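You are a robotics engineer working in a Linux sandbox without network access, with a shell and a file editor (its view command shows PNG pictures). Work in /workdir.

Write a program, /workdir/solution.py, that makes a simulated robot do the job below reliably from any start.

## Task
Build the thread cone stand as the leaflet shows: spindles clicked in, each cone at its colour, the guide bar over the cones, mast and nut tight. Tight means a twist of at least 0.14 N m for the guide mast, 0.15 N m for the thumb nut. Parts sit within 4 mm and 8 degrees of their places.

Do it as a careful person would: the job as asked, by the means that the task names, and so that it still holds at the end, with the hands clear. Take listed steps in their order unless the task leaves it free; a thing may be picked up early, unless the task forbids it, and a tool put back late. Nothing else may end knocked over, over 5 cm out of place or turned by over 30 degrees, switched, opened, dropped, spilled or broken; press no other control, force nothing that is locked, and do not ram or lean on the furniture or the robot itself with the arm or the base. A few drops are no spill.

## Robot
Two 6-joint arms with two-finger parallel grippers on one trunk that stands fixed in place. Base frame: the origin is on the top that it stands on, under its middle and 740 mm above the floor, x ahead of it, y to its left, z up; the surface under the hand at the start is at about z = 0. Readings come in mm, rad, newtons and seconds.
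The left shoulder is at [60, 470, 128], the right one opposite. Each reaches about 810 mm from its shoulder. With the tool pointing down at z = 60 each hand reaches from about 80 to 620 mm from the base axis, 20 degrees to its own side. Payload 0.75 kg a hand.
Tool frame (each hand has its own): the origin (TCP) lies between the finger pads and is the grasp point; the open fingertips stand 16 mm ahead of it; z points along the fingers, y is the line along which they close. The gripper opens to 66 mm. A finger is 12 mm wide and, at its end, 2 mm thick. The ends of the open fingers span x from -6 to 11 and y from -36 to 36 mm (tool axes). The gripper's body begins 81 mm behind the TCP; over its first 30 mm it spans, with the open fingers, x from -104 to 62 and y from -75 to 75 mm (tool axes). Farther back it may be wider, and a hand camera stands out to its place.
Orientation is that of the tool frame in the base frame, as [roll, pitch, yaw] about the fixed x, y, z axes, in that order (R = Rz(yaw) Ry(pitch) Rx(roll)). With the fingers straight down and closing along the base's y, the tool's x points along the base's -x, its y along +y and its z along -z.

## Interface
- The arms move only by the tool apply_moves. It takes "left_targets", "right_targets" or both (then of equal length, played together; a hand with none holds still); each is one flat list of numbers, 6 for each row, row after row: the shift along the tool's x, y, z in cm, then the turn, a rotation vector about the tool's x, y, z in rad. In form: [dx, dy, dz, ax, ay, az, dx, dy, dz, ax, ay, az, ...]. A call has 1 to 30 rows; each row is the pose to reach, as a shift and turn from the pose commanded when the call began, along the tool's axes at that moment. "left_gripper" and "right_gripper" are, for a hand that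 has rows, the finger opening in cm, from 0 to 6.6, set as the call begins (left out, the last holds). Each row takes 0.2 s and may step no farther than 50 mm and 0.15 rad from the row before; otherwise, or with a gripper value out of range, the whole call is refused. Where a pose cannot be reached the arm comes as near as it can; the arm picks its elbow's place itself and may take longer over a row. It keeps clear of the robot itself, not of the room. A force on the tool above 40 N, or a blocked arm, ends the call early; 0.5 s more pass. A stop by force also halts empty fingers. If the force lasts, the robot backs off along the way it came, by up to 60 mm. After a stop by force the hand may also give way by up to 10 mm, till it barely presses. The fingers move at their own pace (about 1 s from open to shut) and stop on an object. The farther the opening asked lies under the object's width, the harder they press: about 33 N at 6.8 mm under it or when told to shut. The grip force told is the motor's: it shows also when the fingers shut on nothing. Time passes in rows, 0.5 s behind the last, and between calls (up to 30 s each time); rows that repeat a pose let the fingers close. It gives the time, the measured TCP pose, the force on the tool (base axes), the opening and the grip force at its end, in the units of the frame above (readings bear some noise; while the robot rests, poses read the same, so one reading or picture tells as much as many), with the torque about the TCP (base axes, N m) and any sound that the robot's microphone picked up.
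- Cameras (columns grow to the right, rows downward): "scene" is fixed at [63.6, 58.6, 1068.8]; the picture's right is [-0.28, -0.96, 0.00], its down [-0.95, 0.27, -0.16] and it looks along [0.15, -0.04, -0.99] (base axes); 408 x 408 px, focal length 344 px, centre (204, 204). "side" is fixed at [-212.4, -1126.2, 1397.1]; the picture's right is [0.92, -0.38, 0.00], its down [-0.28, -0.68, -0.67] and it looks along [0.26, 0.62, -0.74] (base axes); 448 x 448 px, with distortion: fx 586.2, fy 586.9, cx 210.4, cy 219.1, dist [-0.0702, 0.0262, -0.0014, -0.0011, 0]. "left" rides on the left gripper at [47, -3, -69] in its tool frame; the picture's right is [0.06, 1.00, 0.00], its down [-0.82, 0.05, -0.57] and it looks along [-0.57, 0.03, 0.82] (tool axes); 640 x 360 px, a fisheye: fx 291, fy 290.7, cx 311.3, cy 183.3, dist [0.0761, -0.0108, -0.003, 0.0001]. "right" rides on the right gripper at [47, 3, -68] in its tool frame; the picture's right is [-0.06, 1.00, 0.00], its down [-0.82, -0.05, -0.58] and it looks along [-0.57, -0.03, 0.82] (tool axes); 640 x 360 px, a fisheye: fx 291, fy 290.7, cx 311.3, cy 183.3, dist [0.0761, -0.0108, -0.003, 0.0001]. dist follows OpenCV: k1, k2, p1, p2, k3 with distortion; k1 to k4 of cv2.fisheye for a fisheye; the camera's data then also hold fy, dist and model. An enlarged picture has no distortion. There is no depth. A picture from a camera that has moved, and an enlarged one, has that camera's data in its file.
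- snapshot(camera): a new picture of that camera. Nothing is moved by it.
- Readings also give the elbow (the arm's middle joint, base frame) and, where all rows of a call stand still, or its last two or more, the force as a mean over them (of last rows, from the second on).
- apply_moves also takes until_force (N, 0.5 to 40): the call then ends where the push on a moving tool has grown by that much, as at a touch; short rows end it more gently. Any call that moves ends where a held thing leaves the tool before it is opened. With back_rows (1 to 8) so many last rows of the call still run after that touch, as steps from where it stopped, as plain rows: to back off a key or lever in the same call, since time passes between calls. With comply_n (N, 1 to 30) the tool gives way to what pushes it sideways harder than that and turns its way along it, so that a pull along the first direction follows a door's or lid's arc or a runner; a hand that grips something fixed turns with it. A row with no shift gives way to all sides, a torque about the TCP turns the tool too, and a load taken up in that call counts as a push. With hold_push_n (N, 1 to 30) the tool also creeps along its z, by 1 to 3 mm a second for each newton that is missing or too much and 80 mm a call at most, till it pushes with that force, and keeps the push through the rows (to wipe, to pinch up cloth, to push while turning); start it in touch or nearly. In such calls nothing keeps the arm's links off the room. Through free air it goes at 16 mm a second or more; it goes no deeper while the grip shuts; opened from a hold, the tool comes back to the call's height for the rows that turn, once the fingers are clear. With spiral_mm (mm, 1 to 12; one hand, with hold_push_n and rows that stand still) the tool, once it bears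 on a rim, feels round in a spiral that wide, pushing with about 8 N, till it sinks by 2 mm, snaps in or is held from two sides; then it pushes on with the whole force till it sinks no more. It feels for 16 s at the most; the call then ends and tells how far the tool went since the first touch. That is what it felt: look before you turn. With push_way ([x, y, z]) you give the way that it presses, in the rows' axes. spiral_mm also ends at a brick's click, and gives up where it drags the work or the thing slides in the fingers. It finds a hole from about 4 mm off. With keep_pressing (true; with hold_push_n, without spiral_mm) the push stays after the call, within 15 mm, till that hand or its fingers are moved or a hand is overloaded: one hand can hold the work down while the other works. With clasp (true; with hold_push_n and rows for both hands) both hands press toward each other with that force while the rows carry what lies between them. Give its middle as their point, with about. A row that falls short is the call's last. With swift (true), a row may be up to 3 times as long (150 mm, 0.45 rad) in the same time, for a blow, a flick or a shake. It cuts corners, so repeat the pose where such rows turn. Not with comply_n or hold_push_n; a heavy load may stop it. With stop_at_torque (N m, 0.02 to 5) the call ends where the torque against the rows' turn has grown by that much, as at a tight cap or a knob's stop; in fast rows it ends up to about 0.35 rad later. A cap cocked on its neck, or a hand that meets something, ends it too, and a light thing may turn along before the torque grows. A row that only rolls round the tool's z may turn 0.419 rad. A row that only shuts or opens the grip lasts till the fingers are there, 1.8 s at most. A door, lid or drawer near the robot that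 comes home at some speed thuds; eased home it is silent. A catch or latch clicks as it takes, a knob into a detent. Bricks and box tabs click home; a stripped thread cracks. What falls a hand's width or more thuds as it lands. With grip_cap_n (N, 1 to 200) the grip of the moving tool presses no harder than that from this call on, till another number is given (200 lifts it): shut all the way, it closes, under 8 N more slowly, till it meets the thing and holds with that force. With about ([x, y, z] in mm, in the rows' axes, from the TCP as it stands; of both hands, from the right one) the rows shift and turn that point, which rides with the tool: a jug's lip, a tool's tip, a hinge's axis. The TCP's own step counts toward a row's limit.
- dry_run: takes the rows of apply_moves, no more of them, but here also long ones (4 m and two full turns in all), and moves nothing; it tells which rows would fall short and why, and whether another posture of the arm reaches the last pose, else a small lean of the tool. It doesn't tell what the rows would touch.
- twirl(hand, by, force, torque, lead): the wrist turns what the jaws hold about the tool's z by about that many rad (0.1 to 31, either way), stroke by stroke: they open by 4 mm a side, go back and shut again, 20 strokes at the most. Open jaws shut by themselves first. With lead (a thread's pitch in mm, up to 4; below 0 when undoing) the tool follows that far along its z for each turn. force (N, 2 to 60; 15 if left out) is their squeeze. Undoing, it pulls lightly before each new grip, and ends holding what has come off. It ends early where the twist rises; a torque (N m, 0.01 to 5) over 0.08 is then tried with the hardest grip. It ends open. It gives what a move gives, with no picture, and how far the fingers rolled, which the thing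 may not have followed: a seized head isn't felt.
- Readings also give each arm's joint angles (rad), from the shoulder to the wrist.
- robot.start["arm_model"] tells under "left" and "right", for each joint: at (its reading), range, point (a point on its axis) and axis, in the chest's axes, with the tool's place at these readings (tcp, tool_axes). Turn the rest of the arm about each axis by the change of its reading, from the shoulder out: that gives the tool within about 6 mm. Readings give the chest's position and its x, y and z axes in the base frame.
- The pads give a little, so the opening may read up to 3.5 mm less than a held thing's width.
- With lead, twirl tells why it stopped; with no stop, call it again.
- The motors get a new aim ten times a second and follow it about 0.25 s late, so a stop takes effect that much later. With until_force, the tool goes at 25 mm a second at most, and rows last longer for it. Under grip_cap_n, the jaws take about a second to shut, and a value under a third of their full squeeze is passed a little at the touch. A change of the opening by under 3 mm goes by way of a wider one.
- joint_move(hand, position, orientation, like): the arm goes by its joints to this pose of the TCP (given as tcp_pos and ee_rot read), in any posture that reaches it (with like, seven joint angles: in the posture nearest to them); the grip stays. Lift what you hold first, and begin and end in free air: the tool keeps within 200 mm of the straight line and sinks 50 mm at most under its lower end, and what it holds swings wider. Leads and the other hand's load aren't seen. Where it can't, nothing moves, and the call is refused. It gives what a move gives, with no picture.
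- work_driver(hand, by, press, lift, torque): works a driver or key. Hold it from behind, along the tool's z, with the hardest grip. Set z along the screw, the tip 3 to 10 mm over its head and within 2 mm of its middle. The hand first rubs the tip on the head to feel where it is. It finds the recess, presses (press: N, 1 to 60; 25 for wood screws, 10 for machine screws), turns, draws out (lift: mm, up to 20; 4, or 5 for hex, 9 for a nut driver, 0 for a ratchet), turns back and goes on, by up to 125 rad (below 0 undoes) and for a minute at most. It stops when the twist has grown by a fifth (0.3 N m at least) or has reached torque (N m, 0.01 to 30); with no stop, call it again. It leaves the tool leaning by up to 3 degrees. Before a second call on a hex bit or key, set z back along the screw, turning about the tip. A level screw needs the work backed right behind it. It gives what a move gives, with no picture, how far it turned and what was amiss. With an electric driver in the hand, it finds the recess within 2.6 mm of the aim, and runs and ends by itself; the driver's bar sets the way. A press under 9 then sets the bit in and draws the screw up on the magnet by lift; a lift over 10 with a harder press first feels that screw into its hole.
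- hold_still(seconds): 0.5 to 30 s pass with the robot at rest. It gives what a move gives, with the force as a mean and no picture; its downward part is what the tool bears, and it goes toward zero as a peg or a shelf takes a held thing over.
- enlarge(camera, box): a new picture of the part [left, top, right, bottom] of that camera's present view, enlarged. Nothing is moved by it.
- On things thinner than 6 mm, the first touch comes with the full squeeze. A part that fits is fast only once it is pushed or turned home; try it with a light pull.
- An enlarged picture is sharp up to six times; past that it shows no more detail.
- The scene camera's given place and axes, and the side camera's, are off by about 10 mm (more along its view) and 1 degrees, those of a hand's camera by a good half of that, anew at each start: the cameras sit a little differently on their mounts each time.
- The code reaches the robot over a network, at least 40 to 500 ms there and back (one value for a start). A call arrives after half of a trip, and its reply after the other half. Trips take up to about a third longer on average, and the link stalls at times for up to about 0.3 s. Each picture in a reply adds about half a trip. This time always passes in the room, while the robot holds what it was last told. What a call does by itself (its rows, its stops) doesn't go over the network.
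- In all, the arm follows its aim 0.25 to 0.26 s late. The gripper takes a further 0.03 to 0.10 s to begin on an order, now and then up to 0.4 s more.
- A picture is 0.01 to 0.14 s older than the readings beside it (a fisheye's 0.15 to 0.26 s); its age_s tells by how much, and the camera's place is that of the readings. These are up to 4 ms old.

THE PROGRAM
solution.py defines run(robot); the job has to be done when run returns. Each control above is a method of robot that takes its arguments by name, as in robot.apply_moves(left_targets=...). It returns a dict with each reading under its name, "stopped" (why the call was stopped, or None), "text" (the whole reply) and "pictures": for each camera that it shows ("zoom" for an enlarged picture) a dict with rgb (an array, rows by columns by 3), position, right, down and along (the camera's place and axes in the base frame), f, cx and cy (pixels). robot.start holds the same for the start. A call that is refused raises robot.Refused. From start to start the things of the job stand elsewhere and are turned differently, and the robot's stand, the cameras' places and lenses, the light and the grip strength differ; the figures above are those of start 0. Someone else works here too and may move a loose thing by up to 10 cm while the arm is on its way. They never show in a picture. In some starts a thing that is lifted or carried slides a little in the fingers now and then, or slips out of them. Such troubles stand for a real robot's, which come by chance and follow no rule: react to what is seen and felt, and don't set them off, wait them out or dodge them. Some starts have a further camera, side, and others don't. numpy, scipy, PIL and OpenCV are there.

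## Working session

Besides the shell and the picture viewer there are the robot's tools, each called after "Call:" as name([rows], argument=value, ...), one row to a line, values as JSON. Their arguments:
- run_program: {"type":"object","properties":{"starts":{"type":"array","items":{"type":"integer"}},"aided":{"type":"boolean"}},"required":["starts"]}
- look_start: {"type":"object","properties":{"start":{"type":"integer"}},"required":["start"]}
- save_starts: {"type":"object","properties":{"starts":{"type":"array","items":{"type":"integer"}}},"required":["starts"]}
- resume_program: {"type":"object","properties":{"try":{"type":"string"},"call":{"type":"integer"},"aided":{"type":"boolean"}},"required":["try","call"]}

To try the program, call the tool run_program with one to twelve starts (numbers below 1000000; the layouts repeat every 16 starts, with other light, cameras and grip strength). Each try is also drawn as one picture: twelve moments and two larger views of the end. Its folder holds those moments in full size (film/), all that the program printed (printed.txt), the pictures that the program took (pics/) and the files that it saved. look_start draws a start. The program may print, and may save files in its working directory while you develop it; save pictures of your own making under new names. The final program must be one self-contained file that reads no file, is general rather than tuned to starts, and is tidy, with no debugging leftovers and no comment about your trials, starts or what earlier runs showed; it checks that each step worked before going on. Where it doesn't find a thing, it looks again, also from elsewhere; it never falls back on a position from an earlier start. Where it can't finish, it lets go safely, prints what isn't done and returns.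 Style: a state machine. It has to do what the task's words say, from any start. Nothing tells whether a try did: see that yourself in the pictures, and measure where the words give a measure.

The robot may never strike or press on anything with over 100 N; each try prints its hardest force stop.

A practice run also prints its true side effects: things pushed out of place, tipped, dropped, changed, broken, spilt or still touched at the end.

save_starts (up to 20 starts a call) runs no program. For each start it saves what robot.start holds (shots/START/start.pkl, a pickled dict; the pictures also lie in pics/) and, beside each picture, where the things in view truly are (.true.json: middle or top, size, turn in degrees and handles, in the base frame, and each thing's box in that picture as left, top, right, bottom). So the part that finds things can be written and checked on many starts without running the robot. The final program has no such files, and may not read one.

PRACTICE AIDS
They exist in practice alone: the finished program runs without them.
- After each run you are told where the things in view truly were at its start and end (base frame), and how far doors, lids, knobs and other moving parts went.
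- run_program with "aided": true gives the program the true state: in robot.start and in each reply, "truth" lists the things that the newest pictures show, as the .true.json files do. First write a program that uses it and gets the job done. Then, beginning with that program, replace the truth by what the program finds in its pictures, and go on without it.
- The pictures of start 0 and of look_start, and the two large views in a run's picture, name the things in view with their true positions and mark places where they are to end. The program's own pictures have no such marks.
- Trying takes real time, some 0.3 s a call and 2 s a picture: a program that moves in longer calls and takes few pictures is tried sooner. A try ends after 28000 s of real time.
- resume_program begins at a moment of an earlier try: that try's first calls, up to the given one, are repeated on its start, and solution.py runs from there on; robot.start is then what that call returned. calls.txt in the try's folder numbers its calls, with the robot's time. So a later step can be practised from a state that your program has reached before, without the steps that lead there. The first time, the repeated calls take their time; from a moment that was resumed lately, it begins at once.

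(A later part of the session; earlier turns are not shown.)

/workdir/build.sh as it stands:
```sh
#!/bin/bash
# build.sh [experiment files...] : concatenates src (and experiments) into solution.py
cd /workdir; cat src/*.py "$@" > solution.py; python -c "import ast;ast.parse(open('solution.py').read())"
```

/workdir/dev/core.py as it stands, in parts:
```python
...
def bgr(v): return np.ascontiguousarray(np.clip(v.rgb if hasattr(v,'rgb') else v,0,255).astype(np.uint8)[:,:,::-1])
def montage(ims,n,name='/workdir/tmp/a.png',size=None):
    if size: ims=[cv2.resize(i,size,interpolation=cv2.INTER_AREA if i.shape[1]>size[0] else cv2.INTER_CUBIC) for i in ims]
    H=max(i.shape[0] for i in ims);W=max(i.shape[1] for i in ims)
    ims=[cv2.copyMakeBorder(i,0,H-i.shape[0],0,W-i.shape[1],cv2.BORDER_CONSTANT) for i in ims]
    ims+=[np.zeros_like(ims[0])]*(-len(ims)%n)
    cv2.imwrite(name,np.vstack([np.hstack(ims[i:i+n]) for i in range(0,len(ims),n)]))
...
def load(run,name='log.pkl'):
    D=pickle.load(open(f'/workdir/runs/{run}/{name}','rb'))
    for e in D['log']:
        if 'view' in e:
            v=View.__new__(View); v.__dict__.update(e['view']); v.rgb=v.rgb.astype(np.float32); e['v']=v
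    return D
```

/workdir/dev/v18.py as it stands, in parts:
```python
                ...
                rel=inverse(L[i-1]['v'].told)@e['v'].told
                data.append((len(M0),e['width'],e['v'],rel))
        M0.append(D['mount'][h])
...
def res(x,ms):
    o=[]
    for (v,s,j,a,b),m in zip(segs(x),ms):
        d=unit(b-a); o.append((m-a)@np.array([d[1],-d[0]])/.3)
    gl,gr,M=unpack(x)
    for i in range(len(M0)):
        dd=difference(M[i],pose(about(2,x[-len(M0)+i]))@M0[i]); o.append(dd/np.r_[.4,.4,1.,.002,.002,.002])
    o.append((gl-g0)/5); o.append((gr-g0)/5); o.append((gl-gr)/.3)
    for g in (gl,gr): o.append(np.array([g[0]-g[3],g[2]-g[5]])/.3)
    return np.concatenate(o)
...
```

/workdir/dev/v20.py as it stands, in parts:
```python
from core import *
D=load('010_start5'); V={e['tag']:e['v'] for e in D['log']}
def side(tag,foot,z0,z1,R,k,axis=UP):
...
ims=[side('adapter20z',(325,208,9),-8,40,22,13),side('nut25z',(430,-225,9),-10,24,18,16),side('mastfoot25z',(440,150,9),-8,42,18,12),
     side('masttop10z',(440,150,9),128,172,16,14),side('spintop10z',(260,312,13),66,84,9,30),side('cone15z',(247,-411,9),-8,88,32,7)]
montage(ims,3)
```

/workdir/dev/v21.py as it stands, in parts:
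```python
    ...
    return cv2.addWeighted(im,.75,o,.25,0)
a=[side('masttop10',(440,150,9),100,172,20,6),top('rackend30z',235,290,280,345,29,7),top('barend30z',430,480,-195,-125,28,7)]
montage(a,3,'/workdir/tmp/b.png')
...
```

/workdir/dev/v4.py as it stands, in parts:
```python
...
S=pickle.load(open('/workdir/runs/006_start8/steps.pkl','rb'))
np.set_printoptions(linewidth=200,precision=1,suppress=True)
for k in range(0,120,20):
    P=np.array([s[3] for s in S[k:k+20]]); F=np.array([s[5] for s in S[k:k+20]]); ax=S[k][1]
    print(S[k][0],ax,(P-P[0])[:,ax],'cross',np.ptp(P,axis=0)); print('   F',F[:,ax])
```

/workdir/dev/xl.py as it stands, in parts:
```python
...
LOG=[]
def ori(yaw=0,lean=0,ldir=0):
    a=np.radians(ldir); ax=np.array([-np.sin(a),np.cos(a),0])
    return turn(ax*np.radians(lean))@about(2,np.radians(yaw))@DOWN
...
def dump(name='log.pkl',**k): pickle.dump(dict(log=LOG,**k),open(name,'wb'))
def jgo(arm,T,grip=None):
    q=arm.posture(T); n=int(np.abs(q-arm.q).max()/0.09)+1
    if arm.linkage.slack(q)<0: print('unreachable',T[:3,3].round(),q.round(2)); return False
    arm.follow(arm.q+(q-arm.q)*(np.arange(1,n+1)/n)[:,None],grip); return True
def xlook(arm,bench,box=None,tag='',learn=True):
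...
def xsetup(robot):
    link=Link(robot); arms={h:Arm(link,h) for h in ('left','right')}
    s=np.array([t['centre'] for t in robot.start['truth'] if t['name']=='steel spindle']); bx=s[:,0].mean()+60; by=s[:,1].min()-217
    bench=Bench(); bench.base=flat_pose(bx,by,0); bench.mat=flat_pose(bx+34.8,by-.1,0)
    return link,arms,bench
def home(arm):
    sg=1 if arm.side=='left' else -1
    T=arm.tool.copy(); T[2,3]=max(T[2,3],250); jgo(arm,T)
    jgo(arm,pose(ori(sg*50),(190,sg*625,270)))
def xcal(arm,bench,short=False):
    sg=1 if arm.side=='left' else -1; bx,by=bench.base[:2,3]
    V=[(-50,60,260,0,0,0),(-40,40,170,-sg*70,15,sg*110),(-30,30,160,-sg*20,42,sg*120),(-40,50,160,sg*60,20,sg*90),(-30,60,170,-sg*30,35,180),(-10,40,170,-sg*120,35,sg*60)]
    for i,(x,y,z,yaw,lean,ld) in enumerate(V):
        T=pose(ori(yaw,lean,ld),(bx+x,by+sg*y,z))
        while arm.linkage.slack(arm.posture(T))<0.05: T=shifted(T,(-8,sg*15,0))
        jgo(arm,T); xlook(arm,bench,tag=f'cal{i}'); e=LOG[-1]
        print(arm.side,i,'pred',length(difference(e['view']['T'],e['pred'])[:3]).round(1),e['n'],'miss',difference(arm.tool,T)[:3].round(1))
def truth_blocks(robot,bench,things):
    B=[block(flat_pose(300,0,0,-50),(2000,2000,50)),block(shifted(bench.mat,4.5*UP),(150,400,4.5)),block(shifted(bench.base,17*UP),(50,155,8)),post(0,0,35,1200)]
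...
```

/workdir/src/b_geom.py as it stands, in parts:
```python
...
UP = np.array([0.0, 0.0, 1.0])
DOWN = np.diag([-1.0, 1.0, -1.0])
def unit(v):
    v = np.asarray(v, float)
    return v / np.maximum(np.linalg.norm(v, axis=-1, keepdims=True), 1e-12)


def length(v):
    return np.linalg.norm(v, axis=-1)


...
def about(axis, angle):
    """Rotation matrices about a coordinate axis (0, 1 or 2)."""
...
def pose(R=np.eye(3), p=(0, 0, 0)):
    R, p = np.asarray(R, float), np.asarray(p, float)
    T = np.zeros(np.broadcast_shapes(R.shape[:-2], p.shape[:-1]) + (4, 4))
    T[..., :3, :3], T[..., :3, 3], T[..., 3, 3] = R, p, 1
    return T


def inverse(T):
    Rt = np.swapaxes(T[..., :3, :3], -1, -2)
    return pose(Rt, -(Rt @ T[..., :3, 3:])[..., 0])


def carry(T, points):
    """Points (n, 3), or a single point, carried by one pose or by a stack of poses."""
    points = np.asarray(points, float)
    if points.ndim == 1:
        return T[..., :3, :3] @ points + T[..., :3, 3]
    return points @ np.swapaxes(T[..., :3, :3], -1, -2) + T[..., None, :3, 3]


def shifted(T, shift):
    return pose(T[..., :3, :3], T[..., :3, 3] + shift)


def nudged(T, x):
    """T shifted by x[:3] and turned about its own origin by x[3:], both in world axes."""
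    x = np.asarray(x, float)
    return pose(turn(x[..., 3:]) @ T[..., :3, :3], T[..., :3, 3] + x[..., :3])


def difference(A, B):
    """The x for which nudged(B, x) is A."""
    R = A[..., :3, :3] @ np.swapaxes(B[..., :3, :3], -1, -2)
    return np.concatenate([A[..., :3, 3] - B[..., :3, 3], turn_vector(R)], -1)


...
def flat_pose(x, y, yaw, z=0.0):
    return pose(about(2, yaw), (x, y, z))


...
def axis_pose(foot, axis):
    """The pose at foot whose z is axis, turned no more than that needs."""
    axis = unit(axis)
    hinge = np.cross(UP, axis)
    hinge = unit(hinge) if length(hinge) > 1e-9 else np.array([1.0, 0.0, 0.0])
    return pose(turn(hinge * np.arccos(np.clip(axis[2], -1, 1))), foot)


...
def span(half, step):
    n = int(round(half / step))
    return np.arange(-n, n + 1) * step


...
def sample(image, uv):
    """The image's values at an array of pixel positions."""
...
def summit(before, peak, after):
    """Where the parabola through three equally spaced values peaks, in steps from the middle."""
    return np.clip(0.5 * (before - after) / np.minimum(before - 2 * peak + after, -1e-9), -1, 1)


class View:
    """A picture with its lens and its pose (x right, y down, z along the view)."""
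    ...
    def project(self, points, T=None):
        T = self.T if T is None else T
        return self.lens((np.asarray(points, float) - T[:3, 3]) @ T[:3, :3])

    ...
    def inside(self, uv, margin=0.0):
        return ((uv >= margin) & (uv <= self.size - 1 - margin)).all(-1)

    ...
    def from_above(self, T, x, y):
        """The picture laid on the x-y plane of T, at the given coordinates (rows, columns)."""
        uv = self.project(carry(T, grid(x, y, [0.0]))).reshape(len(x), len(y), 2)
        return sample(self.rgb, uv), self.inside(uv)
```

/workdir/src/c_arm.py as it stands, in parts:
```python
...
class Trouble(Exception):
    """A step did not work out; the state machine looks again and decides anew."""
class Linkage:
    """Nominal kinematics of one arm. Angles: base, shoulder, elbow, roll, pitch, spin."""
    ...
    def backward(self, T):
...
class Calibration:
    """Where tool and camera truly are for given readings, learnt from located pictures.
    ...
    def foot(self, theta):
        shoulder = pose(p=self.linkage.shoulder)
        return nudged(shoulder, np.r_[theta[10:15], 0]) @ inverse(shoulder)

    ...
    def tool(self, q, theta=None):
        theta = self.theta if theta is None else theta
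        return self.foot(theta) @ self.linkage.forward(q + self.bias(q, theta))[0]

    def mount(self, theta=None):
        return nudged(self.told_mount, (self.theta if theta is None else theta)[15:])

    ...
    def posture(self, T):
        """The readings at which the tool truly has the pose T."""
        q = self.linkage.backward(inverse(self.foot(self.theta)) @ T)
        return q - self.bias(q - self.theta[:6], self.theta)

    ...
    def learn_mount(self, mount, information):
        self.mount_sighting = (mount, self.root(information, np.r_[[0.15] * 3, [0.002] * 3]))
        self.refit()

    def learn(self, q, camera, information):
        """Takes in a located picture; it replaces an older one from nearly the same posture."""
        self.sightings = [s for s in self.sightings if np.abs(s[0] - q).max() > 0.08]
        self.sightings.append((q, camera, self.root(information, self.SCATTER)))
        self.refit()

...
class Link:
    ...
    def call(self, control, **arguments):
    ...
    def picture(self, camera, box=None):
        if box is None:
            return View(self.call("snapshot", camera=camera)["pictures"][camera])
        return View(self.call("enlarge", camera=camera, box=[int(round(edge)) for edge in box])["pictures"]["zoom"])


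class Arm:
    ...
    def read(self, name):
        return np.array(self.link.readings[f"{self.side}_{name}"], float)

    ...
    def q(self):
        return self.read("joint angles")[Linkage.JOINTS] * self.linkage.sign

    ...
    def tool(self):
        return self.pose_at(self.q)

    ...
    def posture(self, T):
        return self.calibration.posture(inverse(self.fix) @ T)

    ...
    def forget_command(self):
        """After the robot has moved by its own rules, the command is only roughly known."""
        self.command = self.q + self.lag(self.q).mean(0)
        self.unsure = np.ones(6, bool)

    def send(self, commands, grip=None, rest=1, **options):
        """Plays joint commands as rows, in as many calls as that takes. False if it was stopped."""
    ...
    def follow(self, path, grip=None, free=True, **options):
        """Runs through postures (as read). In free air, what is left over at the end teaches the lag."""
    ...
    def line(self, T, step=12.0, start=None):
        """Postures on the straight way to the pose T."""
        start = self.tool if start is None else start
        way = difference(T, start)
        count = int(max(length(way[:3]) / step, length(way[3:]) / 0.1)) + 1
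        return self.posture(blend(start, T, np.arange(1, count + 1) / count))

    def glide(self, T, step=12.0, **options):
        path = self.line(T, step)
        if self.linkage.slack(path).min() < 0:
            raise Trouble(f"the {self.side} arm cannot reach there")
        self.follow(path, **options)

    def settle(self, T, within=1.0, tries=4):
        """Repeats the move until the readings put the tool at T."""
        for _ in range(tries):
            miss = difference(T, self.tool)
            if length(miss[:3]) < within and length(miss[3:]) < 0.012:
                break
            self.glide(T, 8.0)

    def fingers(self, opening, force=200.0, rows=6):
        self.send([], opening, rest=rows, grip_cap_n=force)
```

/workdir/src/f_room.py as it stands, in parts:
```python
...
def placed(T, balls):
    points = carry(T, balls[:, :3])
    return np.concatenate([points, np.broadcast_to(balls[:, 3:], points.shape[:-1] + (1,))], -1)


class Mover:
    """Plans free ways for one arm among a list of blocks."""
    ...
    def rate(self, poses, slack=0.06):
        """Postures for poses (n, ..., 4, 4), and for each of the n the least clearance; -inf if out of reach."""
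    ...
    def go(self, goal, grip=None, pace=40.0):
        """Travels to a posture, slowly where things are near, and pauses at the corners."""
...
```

View /workdir/tmp/a.png

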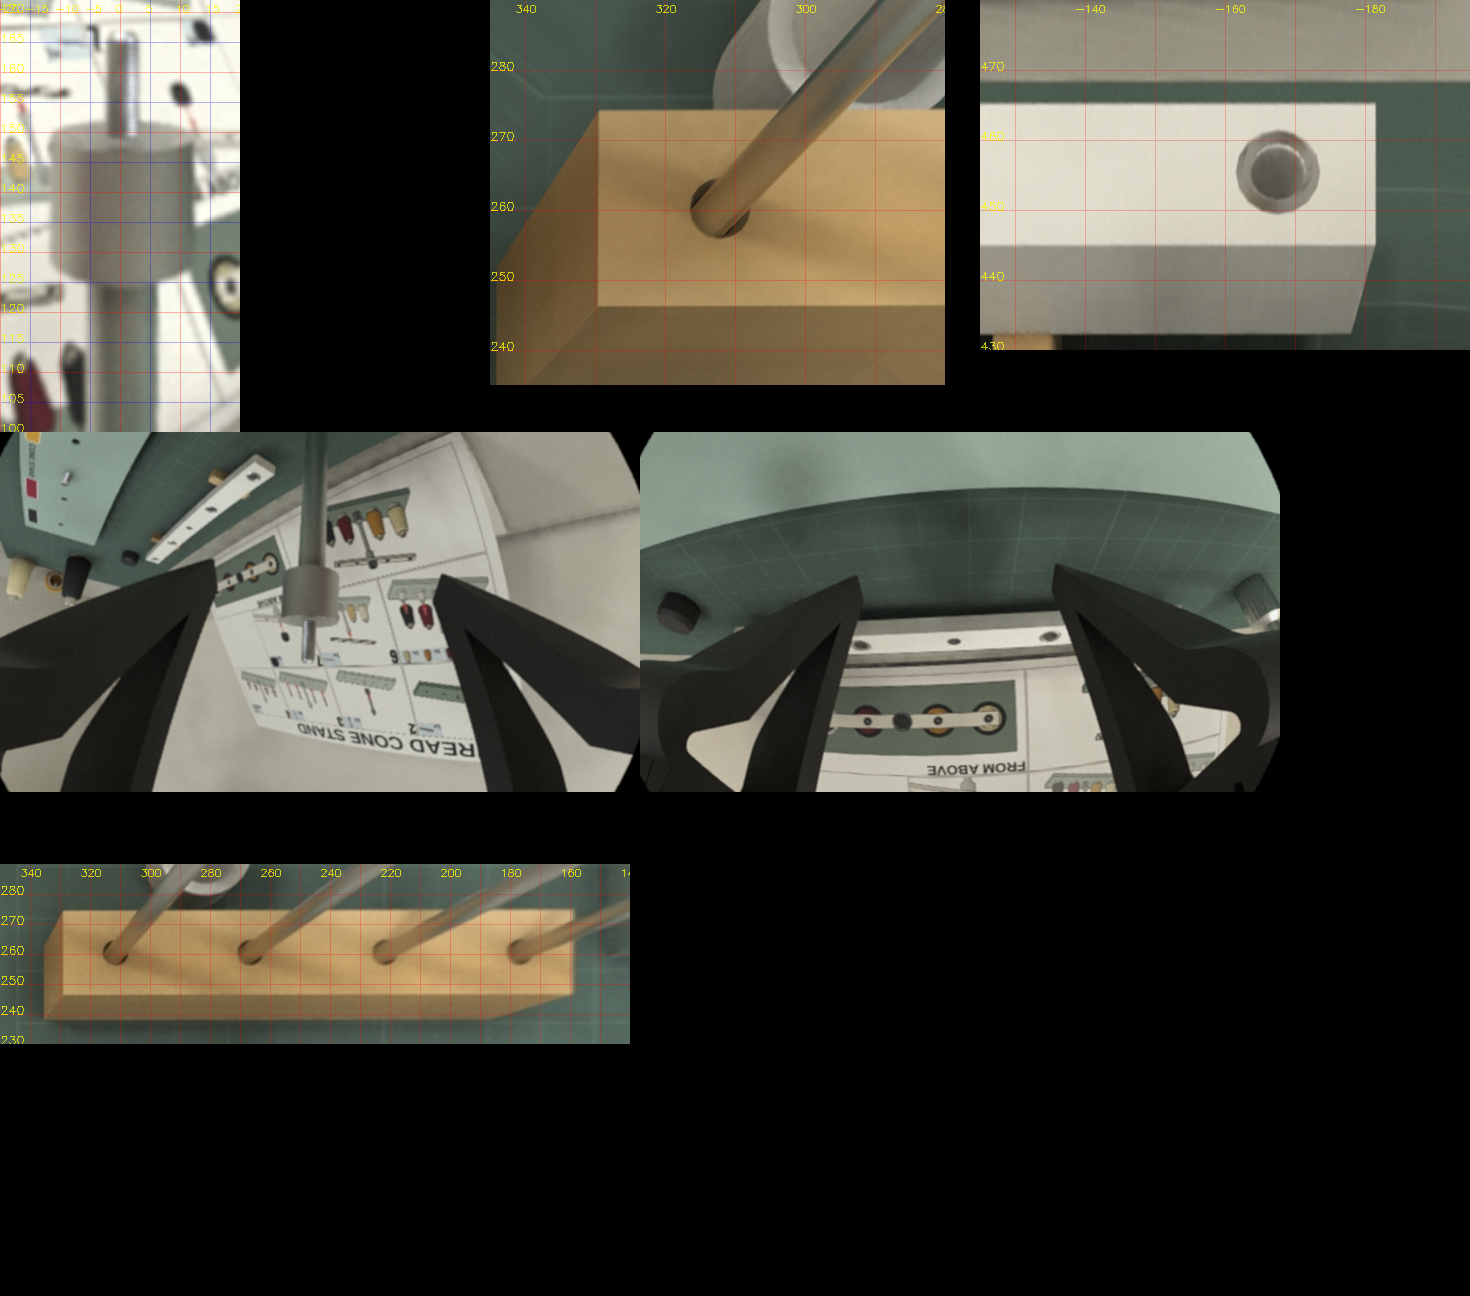

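```bash
cd /workdir/dev; cat > v22.py <<'E'
from core import *
D=load('010_start5'); vs=[e['v'] for e in D['log'] if e['tag'] in('masttop10','cal0','spintop10','masttop60')]
def warp(v,x0,a,k=2):
    T=pose(about(1,-(np.pi/2-a)),(x0,-40,0)); s=np.arange(480,-20,-k); y=np.arange(330,-330,-k); im,ok=v.from_above(T,s,y); g=im.mean(-1)
    ok&=cv2.erode((g>90).astype(np.uint8),np.ones((1,1)))>=0
    return im,np.clip(g-cv2.GaussianBlur(g,(0,0),4),-20,20)*ok
best=[]
for x0 in range(500,560,3):
    for a in np.radians(np.arange(4,50,2)):
        W=[warp(v,x0,a)[1] for v in vs]; best.append((((sum(W))**2).sum()/sum((w**2).sum() for w in W),x0,np.degrees(a)))
best.sort(reverse=True); print(best[:4]); _,x0,a=best[0]
ims=[]
for v in vs[:4]:
    im=bgr(warp(v,x0,np.radians(a),1)[0])
    for s in range(0,480,50): cv2.line(im,(0,480-s),(15,480-s),(0,0,255)); cv2.putText(im,str(s),(16,484-s),0,.4,(0,0,255))
    for y in range(-300,330,50): cv2.line(im,(330-y,0),(330-y,15),(0,0,255)); cv2.putText(im,str(y),(320-y,26),0,.4,(0,0,255))
    ims.append(im)
montage(ims,2)
E
python v22.py
```

```text
[(np.float32(2.473232), 527, np.float64(29.999999999999996)), (np.float32(2.420541), 530, np.float64(28.0)), (np.float32(2.4151845), 533, np.float64(28.0)), (np.float32(2.368937), 530, np.float64(29.999999999999996))]
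```

View /workdir/tmp/a.png

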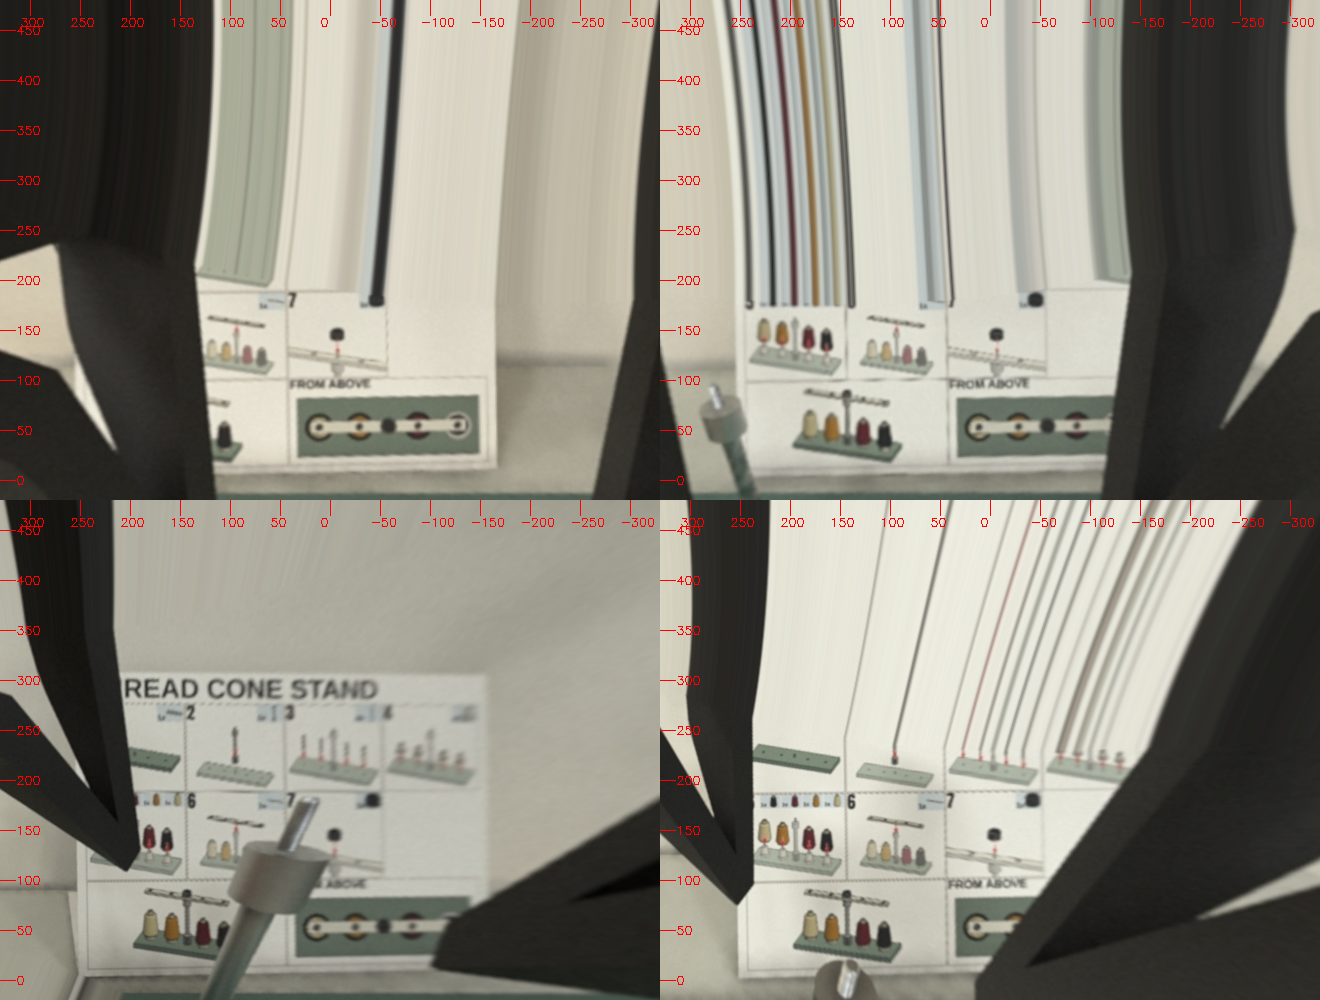

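```bash
cd /workdir/dev
sed -e "s/data.append((len(M0),e\['width'\]/data.append((len(M0),int(e['tag'][5:])/" -e 's#(gl-gr)/.3#(gl-gr)/.01#' v18.py | sed '/^ims=\[\]/,$d' > v23.py; echo "pickle.dump(M,open('/workdir/tmp/M.pkl','wb')); print(np.round(gl,2).tolist())" >> v23.py; python v23.py
cat > ../src/e_fingers.py <<'E'


# ---------------------------------------------------------------- locating a hand's camera by its own fingers

FINGER_OUTLINE = np.array([(14.7, 14.8, -15.0), (8.7, 1.3, 15.2), (8.6, -0.1, 15.3), (-1.3, -0.15, 15.1), (-23.1, 6.0, -45.0)])


def finger_points(opening):
    """Points on the outline of both fingers, and for each a neighbour to whose right the finger lies."""
    points, neighbours = [], []
    for side in (-1, 1):
        corners = (FINGER_OUTLINE + [0, opening / 2, 0]) * [1, side, 1]
        for k, count in ((0, 10), (2, 5), (3, 14)):
            a, b = corners[k], corners[k + 1]
            run = a + (b - a) * np.linspace(0.2, 0.85, count)[:, None]
            points.append(run)
            neighbours.append(run - side * unit(b - a))
    return np.concatenate(points), np.concatenate(neighbours)


def fit_mount(calibration, shots):
    """Teaches the calibration the camera's place on the hand, from (view, opening) pairs."""
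    prior, x = calibration.mount(), np.zeros(6)
    spread = np.r_[[4.0] * 3, [0.03] * 3]
    for reach in (20, 10, 4, 2):
        found = []
        for view, opening in shots:
            points, neighbours = finger_points(opening)
            uv = view.project(points, nudged(prior, x))
            normals = unit(view.project(neighbours, nudged(prior, x)) - uv) @ np.array([[0.0, -1.0], [1.0, 0.0]])
            offsets = span(reach + 3, 0.5)
            profiles = sample(view.rgb, uv[:, None] + normals[:, None] * offsets[:, None]).mean(-1)
            slopes = gaussian_filter1d(profiles, 1.6, axis=1, order=1)
            dark = np.percentile(view.rgb.mean(-1), 12) + 14
            j = (slopes[:, 6:-6] * (profiles[:, :-12] < dark)).argmax(1) + 6
            rows = np.arange(len(j))
            good = (slopes[rows, j] > 2) & (profiles[rows, j - 6] < dark) & view.inside(uv, reach)
            shift = offsets[j] + 0.5 * summit(*(slopes[rows, j + k] for k in (-1, 0, 1)))
            found.append((view, points[good], (uv + normals * shift[:, None])[good], normals[good]))

        def misfits(x):
            rows = [((view.project(points, nudged(prior, x)) - pixels) * normals).sum(1) for view, points, pixels, normals in found]
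            return np.r_[np.concatenate(rows) / max(0.15 * reach, 0.4), x / spread]

        fit = least_squares(misfits, x, loss="cauchy", x_scale=spread)
        x = fit.x
    if (np.abs(fit.fun) < 2).sum() < 25 * len(shots):
        raise Trouble("the fingers do not show clearly")
    calibration.learn_mount(nudged(prior, x), fit.jac.T @ fit.jac)
E
cat > t2.py <<'E'
from core import *
import time
M=pickle.load(open('/workdir/tmp/M.pkl','rb')); k=0
for r in ('009_start8','009_start4'):
    D=load(r); S=D['start']
    for h in ('right','left'):
        lk=Linkage(S['arm_model'][h],np.array(S['chest position'])); cal=Calibration(lk,View(S['pictures'][h]).told)
        L=[e for e in D['log'] if e['side']==h]
        for e in L[:6]: cal.learn(e['qc'],e['v'].T,e['I'])
        d0=difference(cal.mount(),M[k]); t=time.time()
        fit_mount(cal,[(e['v'],66) for e in L[:3]]+[(e['v'],25) for e in L if e['tag']=='fing25'])
        d1=difference(cal.mount(),M[k]); d2=difference(cal.mount_sighting[0],M[k]); k+=1
        print(r,h,*[f'{d[:3]} {np.degrees(d[3:])} |' for d in (d0,d2,d1)],round(time.time()-t,1))
E
python t2.py
```

```text
30 714 0.5677398308880195
15 799 0.2920805627523104
6 812 0.2846541261577022
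3 814 0.2625602996852414
[  8.67   1.39  15.32   8.55  -0.06  15.38  -1.32  -0.13  15.23  14.63  15.02 -23.21   6.01] 
 [  8.66   1.39  15.32   8.55  -0.07  15.38  -1.31  -0.14  15.23  14.63  15.02 -23.2    6.01]
[[-0.85  0.02  1.61  2.3   0.55 -0.03]
 [-1.05 -0.35 -0.27 -1.18  1.28  0.1 ]
 [ 0.5  -1.22  0.24  2.37 -1.27  0.23]
 [ 1.7  -2.65 -1.3  -0.96 -0.69  0.17]] [ 0.58 -0.46  0.25 -0.91]
[8.67, 1.39, 15.32, 8.55, -0.06, 15.38, -1.32, -0.13, 15.23, 14.63, 15.02, -23.21, 6.01]
009_start8 right [ 0.37 -0.44 -1.62] [-0.26 -0.07 -0.58] | [ 0.06 -0.    0.1 ] [-0.08 -0.09 -0.08] | [ 0.18 -0.07 -0.02] [-0.23 -0.1  -0.12] | 0.2
009_start8 left [0.58 0.51 0.55] [ 0.14 -0.17  0.45] | [-0.01 -0.27  0.06] [-0.17 -0.01 -0.12] | [ 0.29 -0.03  0.21] [ 0.11 -0.15 -0.07] | 0.3
009_start4 right [-0.21  0.28 -0.15] [-0.26  0.15 -0.28] | [0.06 0.18 0.11] [-0.04 -0.07  0.01] | [-0.14  0.31 -0.04] [-0.26  0.13 -0.1 ] | 0.2
009_start4 left [-0.58  1.75  1.35] [0.12 0.07 0.89] | [ 0.1  -0.04  0.18] [-0.09 -0.05  0.01] | [-0.36  0.71  0.25] [ 0.1   0.08 -0.06] | 0.2
```

```bash
cd /workdir; python - <<'E'
s=open('/workdir/src/e_fingers.py').read()
s=s.replace("[(14.7, 14.8, -15.0), (8.7, 1.3, 15.2), (8.6, -0.1, 15.3), (-1.3, -0.15, 15.1), (-23.1, 6.0, -45.0)]","[(14.6, 15.0, -15.0), (8.7, 1.4, 15.3), (8.55, -0.1, 15.4), (-1.3, -0.1, 15.2), (-23.2, 6.0, -45.0)]")
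open('/workdir/src/e_fingers.py','w').write(s)
s=open('/workdir/dev/xl.py').read()
s=s.replace("""        jgo(arm,T); xlook(arm,bench,tag=f'cal{i}'); e=LOG[-1]
        print(arm.side,i,'pred',length(difference(e['view']['T'],e['pred'])[:3]).round(1),e['n'],'miss',difference(arm.tool,T)[:3].round(1))
""","""        w=(66,30)[i%2]; jgo(arm,T,w); shots.append((xlook(arm,bench,tag=f'cal{i}'),w)); e=LOG[-1]
    fit_mount(arm.calibration,shots); print(arm.side,'pred',length(difference(e['view']['T'],e['pred'])[:3]).round(1),e['n'])
    T=arm.tool.copy(); T[2,3]=240; jgo(arm,T,66)
""").replace("    for i,(x,y,z,yaw","    shots=[]\n    for i,(x,y,z,yaw")
s+='''
np.set_printoptions(linewidth=200,precision=1,suppress=True)
def say(tag,arm,hold=None,ref=None,text=False):
    r=arm.link.readings; T=arm.tool if hold is None else arm.tool@hold; p=T[:3,3]-(0 if ref is None else np.array(ref))
    print(f"{tag} t={r['time_s']:.0f} p={p} ax={np.degrees(T[:2,2])} F={arm.force} Mz={arm.read('ft_torque')[2]:.2f} w={arm.width} g={arm.read('finger_force')}",r['stopped'] or '',{k:v for k,v in r.items() if not k.startswith(('left_','right_','chest')) and k not in('time_s','text','pictures','stopped','truth')} or '')
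    if text: print('   TEXT',' | '.join(l for l in r['text'].split('\\n') if not l.startswith(('left_','right_','chest','time_s')))[:500])
def grasps(P,lean,azs=None):
    return np.array([pose(about(2,a)@DOWN@about(1,-np.radians(lean)),P) for a in (np.arange(36)*np.pi/18 if azs is None else azs)])
def best(arm,blocks,C,opening,load=None,up=40,extra=0):
    m=Mover(arm,blocks,opening,load); q,room=m.rate(np.stack([C,shifted(C,up*UP)],1)); cost=-np.minimum(room,12)+2*np.abs(q[:,0,5])+4*np.abs(q[:,0,3])+extra
    i=cost.argmin(); print('  best room',room[i].round(1),'q',q[i,0].round(2)); return m,C[i]
def xpick(arm,bench,blocks,foot,h,lean,opening,tag,force=200,lift=40,up=45,azs=None):
    m,G=best(arm,blocks,grasps(np.array(foot)+h*UP,lean,azs),opening,up=up)
    m.go(arm.posture(shifted(G,up*UP)),opening); xlook(arm,bench,tag=tag+'_over'); arm.glide(shifted(G,6*UP),8); xlook(arm,bench,tag=tag+'_near'); arm.glide(G,3); arm.settle(G,1.2,2)
    print('  miss',(inverse(G)@arm.tool)[:3,3]); arm.fingers(0,force,8); xlook(arm,bench,tag=tag+'_shut'); xlook(arm,bench,[200,0,420,220],tag=tag+'_shutz')
    hold=inverse(arm.tool)@pose(p=foot); say('shut',arm)
    a=hold[:3,2].copy(); a[1]=0; p=carry(hold,[0,0,h]); p[1]=0; hold=axis_pose(p-unit(a)*h,a)
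    arm.glide(shifted(arm.tool,lift*UP),6,free=False); xlook(arm,bench,tag=tag+'_up'); xlook(arm,bench,[200,0,420,220],tag=tag+'_upz'); say('lifted',arm)
    return hold
def places(hold,foot,azs=None):
    return np.array([flat_pose(*foot[:2],a,foot[2])@inverse(hold) for a in (np.arange(36)*np.pi/18 if azs is None else azs)])
def rod(hold,r,n): return placed(hold,np.array([(0,0,z,r) for z in np.arange(r,n,r*1.5)]))
def push(arm,force,rows=5,spiral=None,**k):
    way=inverse(arm.tool)[:3,:3]@-UP
    if spiral: k['spiral_mm']=spiral
    r=arm.link.call('apply_moves',**{arm.side+'_targets':[0.]*6*rows},hold_push_n=force,push_way=way.tolist(),**k); arm.forget_command(); return r
def touch(arm,d,force=4,step=1.5):
    try: arm.follow(arm.line(shifted(arm.tool,-d*UP),step),free=False,until_force=force)
    except Trouble as e: pass
def tru(robot,name,cam='scene'):
    return [(t['centre'],t.get('tilt'),t['yaw']) for t in robot.snapshot(camera=cam)['truth'] if name in t['name']]
'''
open('/workdir/dev/xl.py','w').write(s)
E
cat > dev/x3.py <<'E'
def run(robot):
    link,arms,bench=xsetup(robot); bx,by=bench.base[:2,3]
    for a in arms.values(): home(a)
    th=robot.snapshot(camera='scene')['truth']
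    def get(n): return [t for t in th if n in t['name']]
    a=arms['left']; xcal(a,bench)
    try:
        mast=get('mast')[0]; B=truth_blocks(robot,bench,[t for t in th if t is not mast])
        hold=xpick(a,bench,B,(*mast['centre'][:2],9),146,0,45,'mast',up=50,lift=50)
        ref=(bx,by,25)
        m,G=best(a,B,places(hold,(bx,by,41)),45,rod(hold,12,167),up=20)
        m.go(a.posture(shifted(G,20*UP))); xlook(a,bench,tag='over'); a.glide(G,4); xlook(a,bench,tag='near'); a.settle(G,.7); xlook(a,bench,tag='near2'); xlook(a,bench,[220,0,400,140],tag='near2z'); say('above',a,hold,ref)
        touch(a,14); say('touch',a,hold,ref,True); xlook(a,bench,tag='touch',learn=False); xlook(a,bench,[220,0,400,140],tag='touchz')
        push(a,6,5,3); say('spiral',a,hold,ref,True); xlook(a,bench,tag='spiral',learn=False); xlook(a,bench,[220,0,400,140],tag='spiralz'); print(tru(robot,'mast','left'))
        for i in range(4):
            link.call('twirl',hand='left',by=18,force=20,torque=0.2,lead=1.25); say('twirl',a,hold,ref,True); xlook(a,bench,tag='tw',learn=False); xlook(a,bench,[220,0,400,140],tag='twz'); print(tru(robot,'mast','left'))
    finally: dump()
E
./build.sh dev/xl.py dev/x3.py
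```

```text
(no output)
```

Call:
run_program(starts=[4], aided=true)

```text
start 4: the program ran to its end; ended at 139 s after 65 calls; force stops 0; side effects: none; picture: runs/011_start4/film.png
truly, at the start (base frame, mm): cone adapter middle [491.0, 309.0, 26.0], turned -25.0 degrees; cone adapter middle [343.0, 454.0, 26.0], turned 137.0 degrees; cone adapter middle [340.0, 389.0, 26.0], turned 25.0 degrees; cone adapter middle [115.0, 344.0, 17.0], turned -176.0 degrees; overlocker cone middle [123.0, -311.0, 41.0], turned -87.0 degrees; overlocker cone middle [365.0, -244.0, 50.0], turned -22.0 degrees; overlocker cone middle [282.0, -202.0, 50.0], turned 35.0 degrees; overlocker cone middle [350.0, -165.0, 50.0], turned -90.0 degrees; thread guide bar middle [455.0, 50.0, 24.0], turned -90.0 degrees; steel spindle middle [260.0, 412.0, 53.0], turned -90.0 degrees; steel spindle middle [260.0, 367.0, 53.0], turned -90.0 degrees; steel spindle middle [260.0, 322.0, 53.0], turned -90.0 degrees; steel spindle middle [260.0, 277.0, 53.0], turned -90.0 degrees; guide mast middle [440.0, 250.0, 93.0], turned -90.0 degrees; thumb nut middle [475.0, -138.0, 17.0], turned -176.0 degrees; cone stand base middle [320.0, 60.0, 23.0], turned -90.0 degrees
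truly, at the end (base frame, mm): cone adapter middle [491.0, 309.0, 26.0], turned -25.0 degrees; cone adapter middle [343.0, 454.0, 26.0], turned 137.0 degrees; cone adapter middle [340.0, 389.0, 26.0], turned 25.0 degrees; cone adapter middle [115.0, 344.0, 17.0], turned -176.0 degrees; overlocker cone middle [123.0, -311.0, 41.0], turned -87.0 degrees; overlocker cone middle [365.0, -244.0, 50.0], turned -22.0 degrees; overlocker cone middle [282.0, -202.0, 50.0], turned 35.0 degrees; overlocker cone middle [350.0, -165.0, 50.0], turned -90.0 degrees; thread guide bar middle [455.0, 50.0, 24.0], turned -90.0 degrees; steel spindle middle [260.0, 412.0, 53.0], turned -90.0 degrees; steel spindle middle [260.0, 367.0, 53.0], turned -90.0 degrees; steel spindle middle [260.0, 322.0, 53.0], turned -90.0 degrees; steel spindle middle [260.0, 277.0, 53.0], turned -90.0 degrees; guide mast middle [227.0, 58.0, 26.0], turned -75.0 degrees; thumb nut middle [475.0, -138.0, 17.0], turned -176.0 degrees; cone stand base middle [320.0, 60.0, 23.0], turned -90.0 degrees
  {"left joints allow a turn about the tool's z of": [1.047, -4.887]}
  best room 16.0 q [-1.   0.4  1.1 -0.   1.6 -0.1]
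above t=81 p=[-0.8  1.9 16.7] ax=[ 0.1 -0.3] F=[ 3.6 -4.3 -0.8] Mz=-0.01 w=23.2 g=30.3  {"left joints allow a turn about the tool's z of": [3.142, -2.967]}
touch t=84 p=[-0.7  2.3 11.4] ax=[ 0.  -0.3] F=[ 3.3 -6.   1.4] Mz=-0.04 w=23.2 g=29.9 stopped in row 3 (left hand): the force on the tool changed by as much as was asked; the commanded pose now lies on the row's line, as far along as the tool got {"left joints allow a turn about the tool's z of": [3.142, -2.967], 'stopped in row 3 (left hand)': "the force on the tool changed by as much as was asked; the commanded pose now lies on the row's line, as far along as the tool got"}
   TEXT left joints allow a turn about the tool's z of: [3.142, -2.967] | stopped in row 3 (left hand): the force on the tool changed by as much as was asked; the commanded pose now lies on the row's line, as far along as the tool got
spiral t=102 p=[ 2.7 -5.7  9.1] ax=[-1.8  2.4] F=[ 0.8 -0.5  7.5] Mz=-0.01 w=23.2 g=30.0  {"left joints allow a turn about the tool's z of": [3.142, -2.967], 'the left tool went since the first touch': [-1.0, -1.5, -1.9]}
   TEXT left joints allow a turn about the tool's z of: [3.142, -2.967] | the left tool went since the first touch: [-1.0, -1.5, -1.9]
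[([319.0, 61.0, 120.0], 2, 4.0)]
twirl t=126 p=[-5.1 -4.3  9.6] ax=[-0.8  1.8] F=[ 1.3 -3.   1.4] Mz=0.01 w=0.5 g=0.2 the grip shut on nothing {'fingers rolled': 2.793, 'strokes': 2}
   TEXT fingers rolled: 2.793 | strokes: 2 | stopped: the grip shut on nothing
[([227.0, 58.0, 26.0], 102, -75.0)]
twirl t=130 p=[-4.2 -3.8  9. ] ax=[-0.8  1.8] F=[ 1.1 -1.6  1.1] Mz=-0.01 w=0.5 g=0.0 the jaws are shut, and hold nothing {'fingers rolled': 0.0, 'strokes': 0}
   TEXT fingers rolled: 0.0 | strokes: 0 | stopped: the jaws are shut, and hold nothing
[([227.0, 58.0, 26.0], 102, -75.0)]
twirl t=133 p=[-4.6 -3.2  8.4] ax=[-0.7  1.7] F=[ 1.8 -3.1  1.9] Mz=0.01 w=0.5 g=0.0 the jaws are shut, and hold nothing {'fingers rolled': 0.0, 'strokes': 0}
   TEXT fingers rolled: 0.0 | strokes: 0 | stopped: the jaws are shut, and hold nothing
[([227.0, 58.0, 26.0], 102, -75.0)]
twirl t=137 p=[-4.7 -2.4  7.8] ax=[-0.7  1.6] F=[ 1.4 -1.9  1.3] Mz=-0.03 w=0.5 g=0.0 the jaws are shut, and hold nothing {'fingers rolled': 0.0, 'strokes': 0}
   TEXT fingers rolled: 0.0 | strokes: 0 | stopped: the jaws are shut, and hold nothing
[([227.0, 58.0, 26.0], 102, -75.0)]
```

```bash
cd /workdir/dev; head -12 ../runs/011_start4/printed.txt | cut -c1-200; cat > sh.py <<'E'
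from core import *
# sh.py run regex [n] [size]
import re
D=load(sys.argv[1]); L=[e for e in D['log'] if re.search(sys.argv[2],e['tag'])]; ims=[]
n=int(sys.argv[3]) if len(sys.argv)>3 else 4; s=int(sys.argv[4]) if len(sys.argv)>4 else 400
for e in L:
    im=cv2.convertScaleAbs(bgr(e['v']),alpha=1.2); im=cv2.resize(im,(s,s*im.shape[0]//im.shape[1]),interpolation=cv2.INTER_AREA); cv2.putText(im,e['tag'],(5,18),0,.6,(0,255,255),2); ims.append(im)
montage(ims,n)
E
python sh.py 011_start4 'z$' 3 450; cat ../runs/011_start4/calls.txt | tail -32 | cut -c1-150
```

```text
search 0.82 [  2.  -19.9   0.    0.    0.    0.1]
left pred 0.9 (35, 90)
  best room 3.3 q [-0.5  0.3  1.4 -0.   1.4  2. ]
  miss [ 0.2  1.3 -0.5]
shut t=60 p=[440.1 249.  155.7] ax=[ 0.  -0.2] F=[ 6.  -3.5 -0. ] Mz=0.03 w=23.2 g=29.9  {"left joints allow a turn about the tool's z of": [1.047, -4.887]}
lifted t=64 p=[440.9 248.8 202.9] ax=[-0.5  0.1] F=[ 0.3  0.4 -6.5] Mz=0.00 w=23.2 g=30.5  {"left joints allow a turn about the tool's z of": [1.047, -4.887]}
  best room 16.0 q [-1.   0.4  1.1 -0.   1.6 -0.1]
above t=81 p=[-0.8  1.9 16.7] ax=[ 0.1 -0.3] F=[ 3.6 -4.3 -0.8] Mz=-0.01 w=23.2 g=30.3  {"left joints allow a turn about the tool's z of": [3.142, -2.967]}
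touch t=84 p=[-0.7  2.3 11.4] ax=[ 0.  -0.3] F=[ 3.3 -6.   1.4] Mz=-0.04 w=23.2 g=29.9 stopped in row 3 (left hand): the force on the tool changed by as much as was asked; the commanded pose now lies 
   TEXT left joints allow a turn about the tool's z of: [3.142, -2.967] | stopped in row 3 (left hand): the force on the tool changed by as much as was asked; the commanded pose now lies on the row's 
spiral t=102 p=[ 2.7 -5.7  9.1] ax=[-1.8  2.4] F=[ 0.8 -0.5  7.5] Mz=-0.01 w=23.2 g=30.0  {"left joints allow a turn about the tool's z of": [3.142, -2.967], 'the left tool went since the first touch'
   TEXT left joints allow a turn about the tool's z of: [3.142, -2.967] | the left tool went since the first touch: [-1.0, -1.5, -1.9]
34 73.1 s snapshot
35 75.4 s apply_moves
36 75.8 s snapshot
37 77.4 s apply_moves
38 78.6 s apply_moves
39 79.8 s apply_moves
40 81.1 s apply_moves
41 81.4 s snapshot
42 82.1 s enlarge
43 83.7 s apply_moves
44 84.0 s snapshot
45 84.7 s enlarge
46 102.1 s apply_moves
47 102.4 s snapshot
48 103.0 s enlarge
49 103.6 s snapshot
50 125.6 s twirl
51 126.0 s snapshot
52 126.5 s enlarge
53 127.0 s snapshot
54 129.5 s twirl
55 129.9 s snapshot
56 130.4 s enlarge
57 130.9 s snapshot
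58 133.4 s twirl
59 133.8 s snapshot
60 134.3 s enlarge
61 134.8 s snapshot
62 137.3 s twirl
63 137.6 s snapshot
64 138.2 s enlarge
65 138.6 s snapshot
```

View /workdir/tmp/a.png

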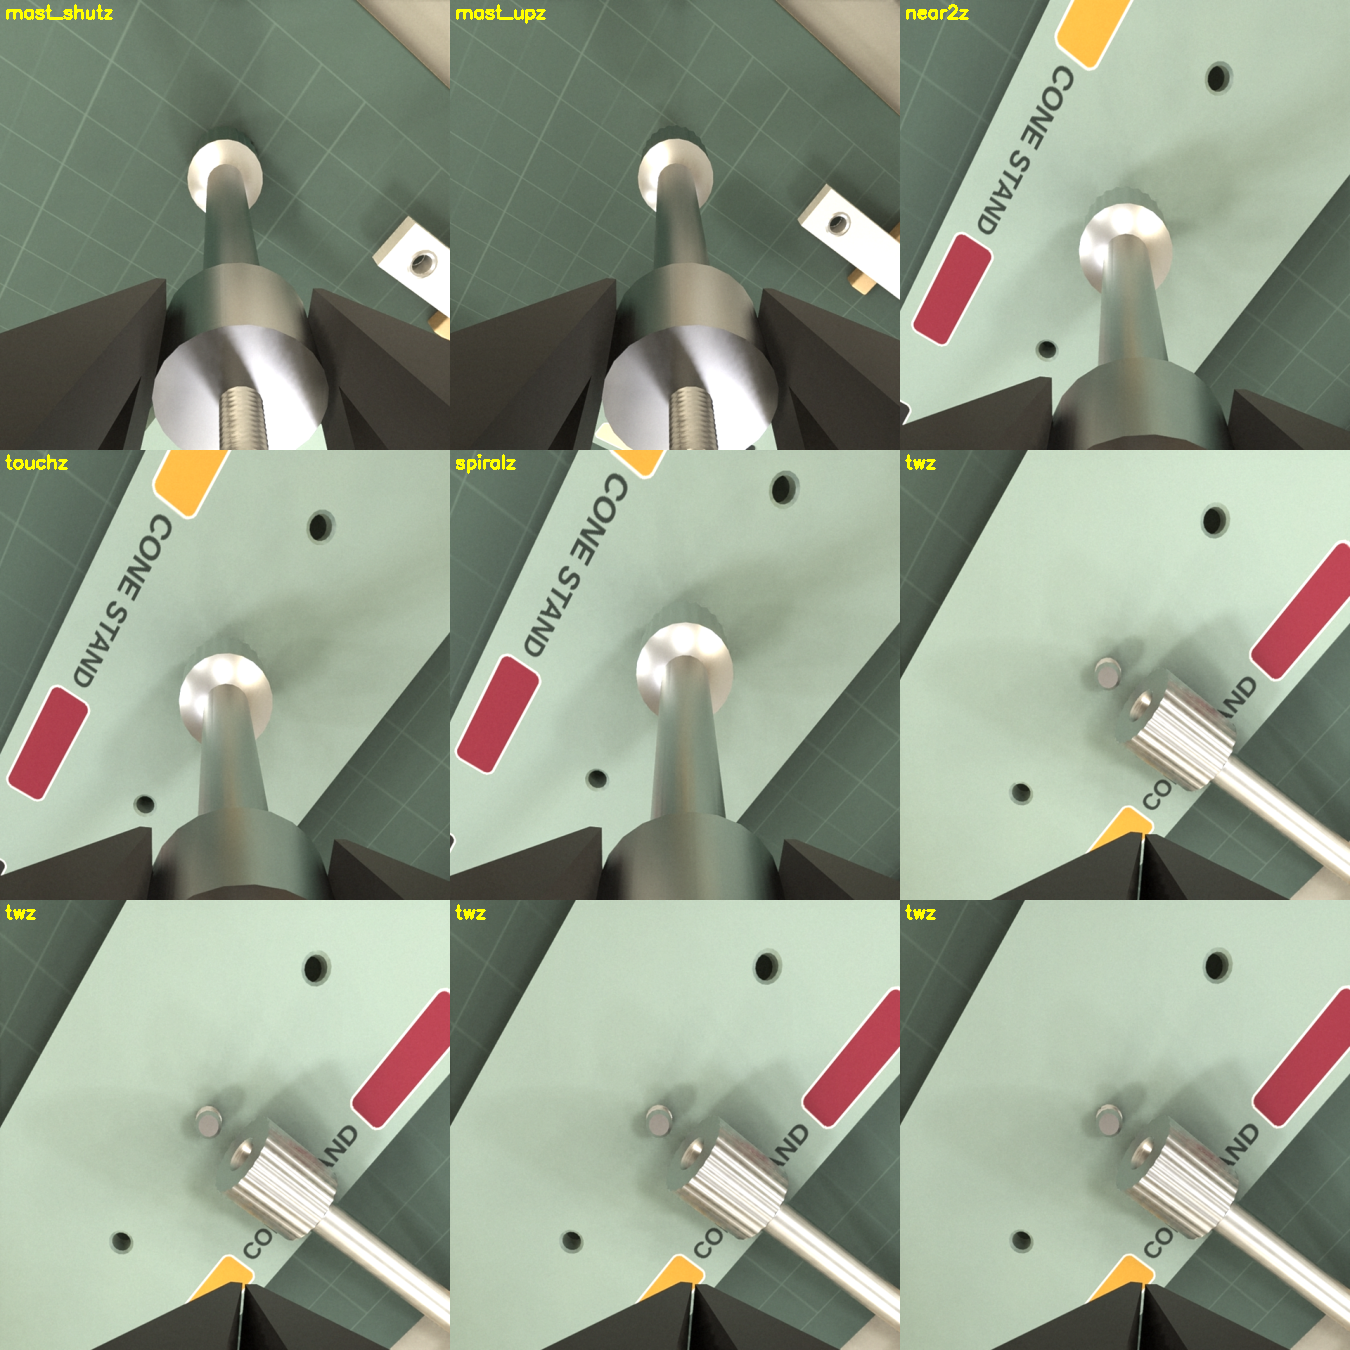

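```bash
cd /workdir
cat > dev/x4.py <<'E'
def run(robot):
    link,arms,bench=xsetup(robot); a=arms['left']; out=[]
    jgo(a,pose(ori(0),(330,200,260)))
    def rec(tag):
        v=link.picture('left'); out.append((tag,a.command.copy(),a.q,a.linkage.backward(v.told@inverse(a.calibration.told_mount))))
    D=np.array([1,0,1,1,1,0.])
    a.send([a.command+.03*D],rest=2); rec('f')
    for i in range(20): a.send([a.command+.001*D],rest=1); rec('f')
    for i in range(25): a.send([a.command-.001*D],rest=1); rec('b')
    c=a.command.copy()
    for i in range(12): a.send([c-.025*D]*2+[c-.01*D,c],rest=1); rec('rep')
    for i in range(6): a.send([a.command+np.array([0,.004,0,0,0,0])],rest=1); rec('sh')
    pickle.dump(out,open('o.pkl','wb'))
E
./build.sh dev/xl.py dev/x4.py
```

```text
(no output)
```

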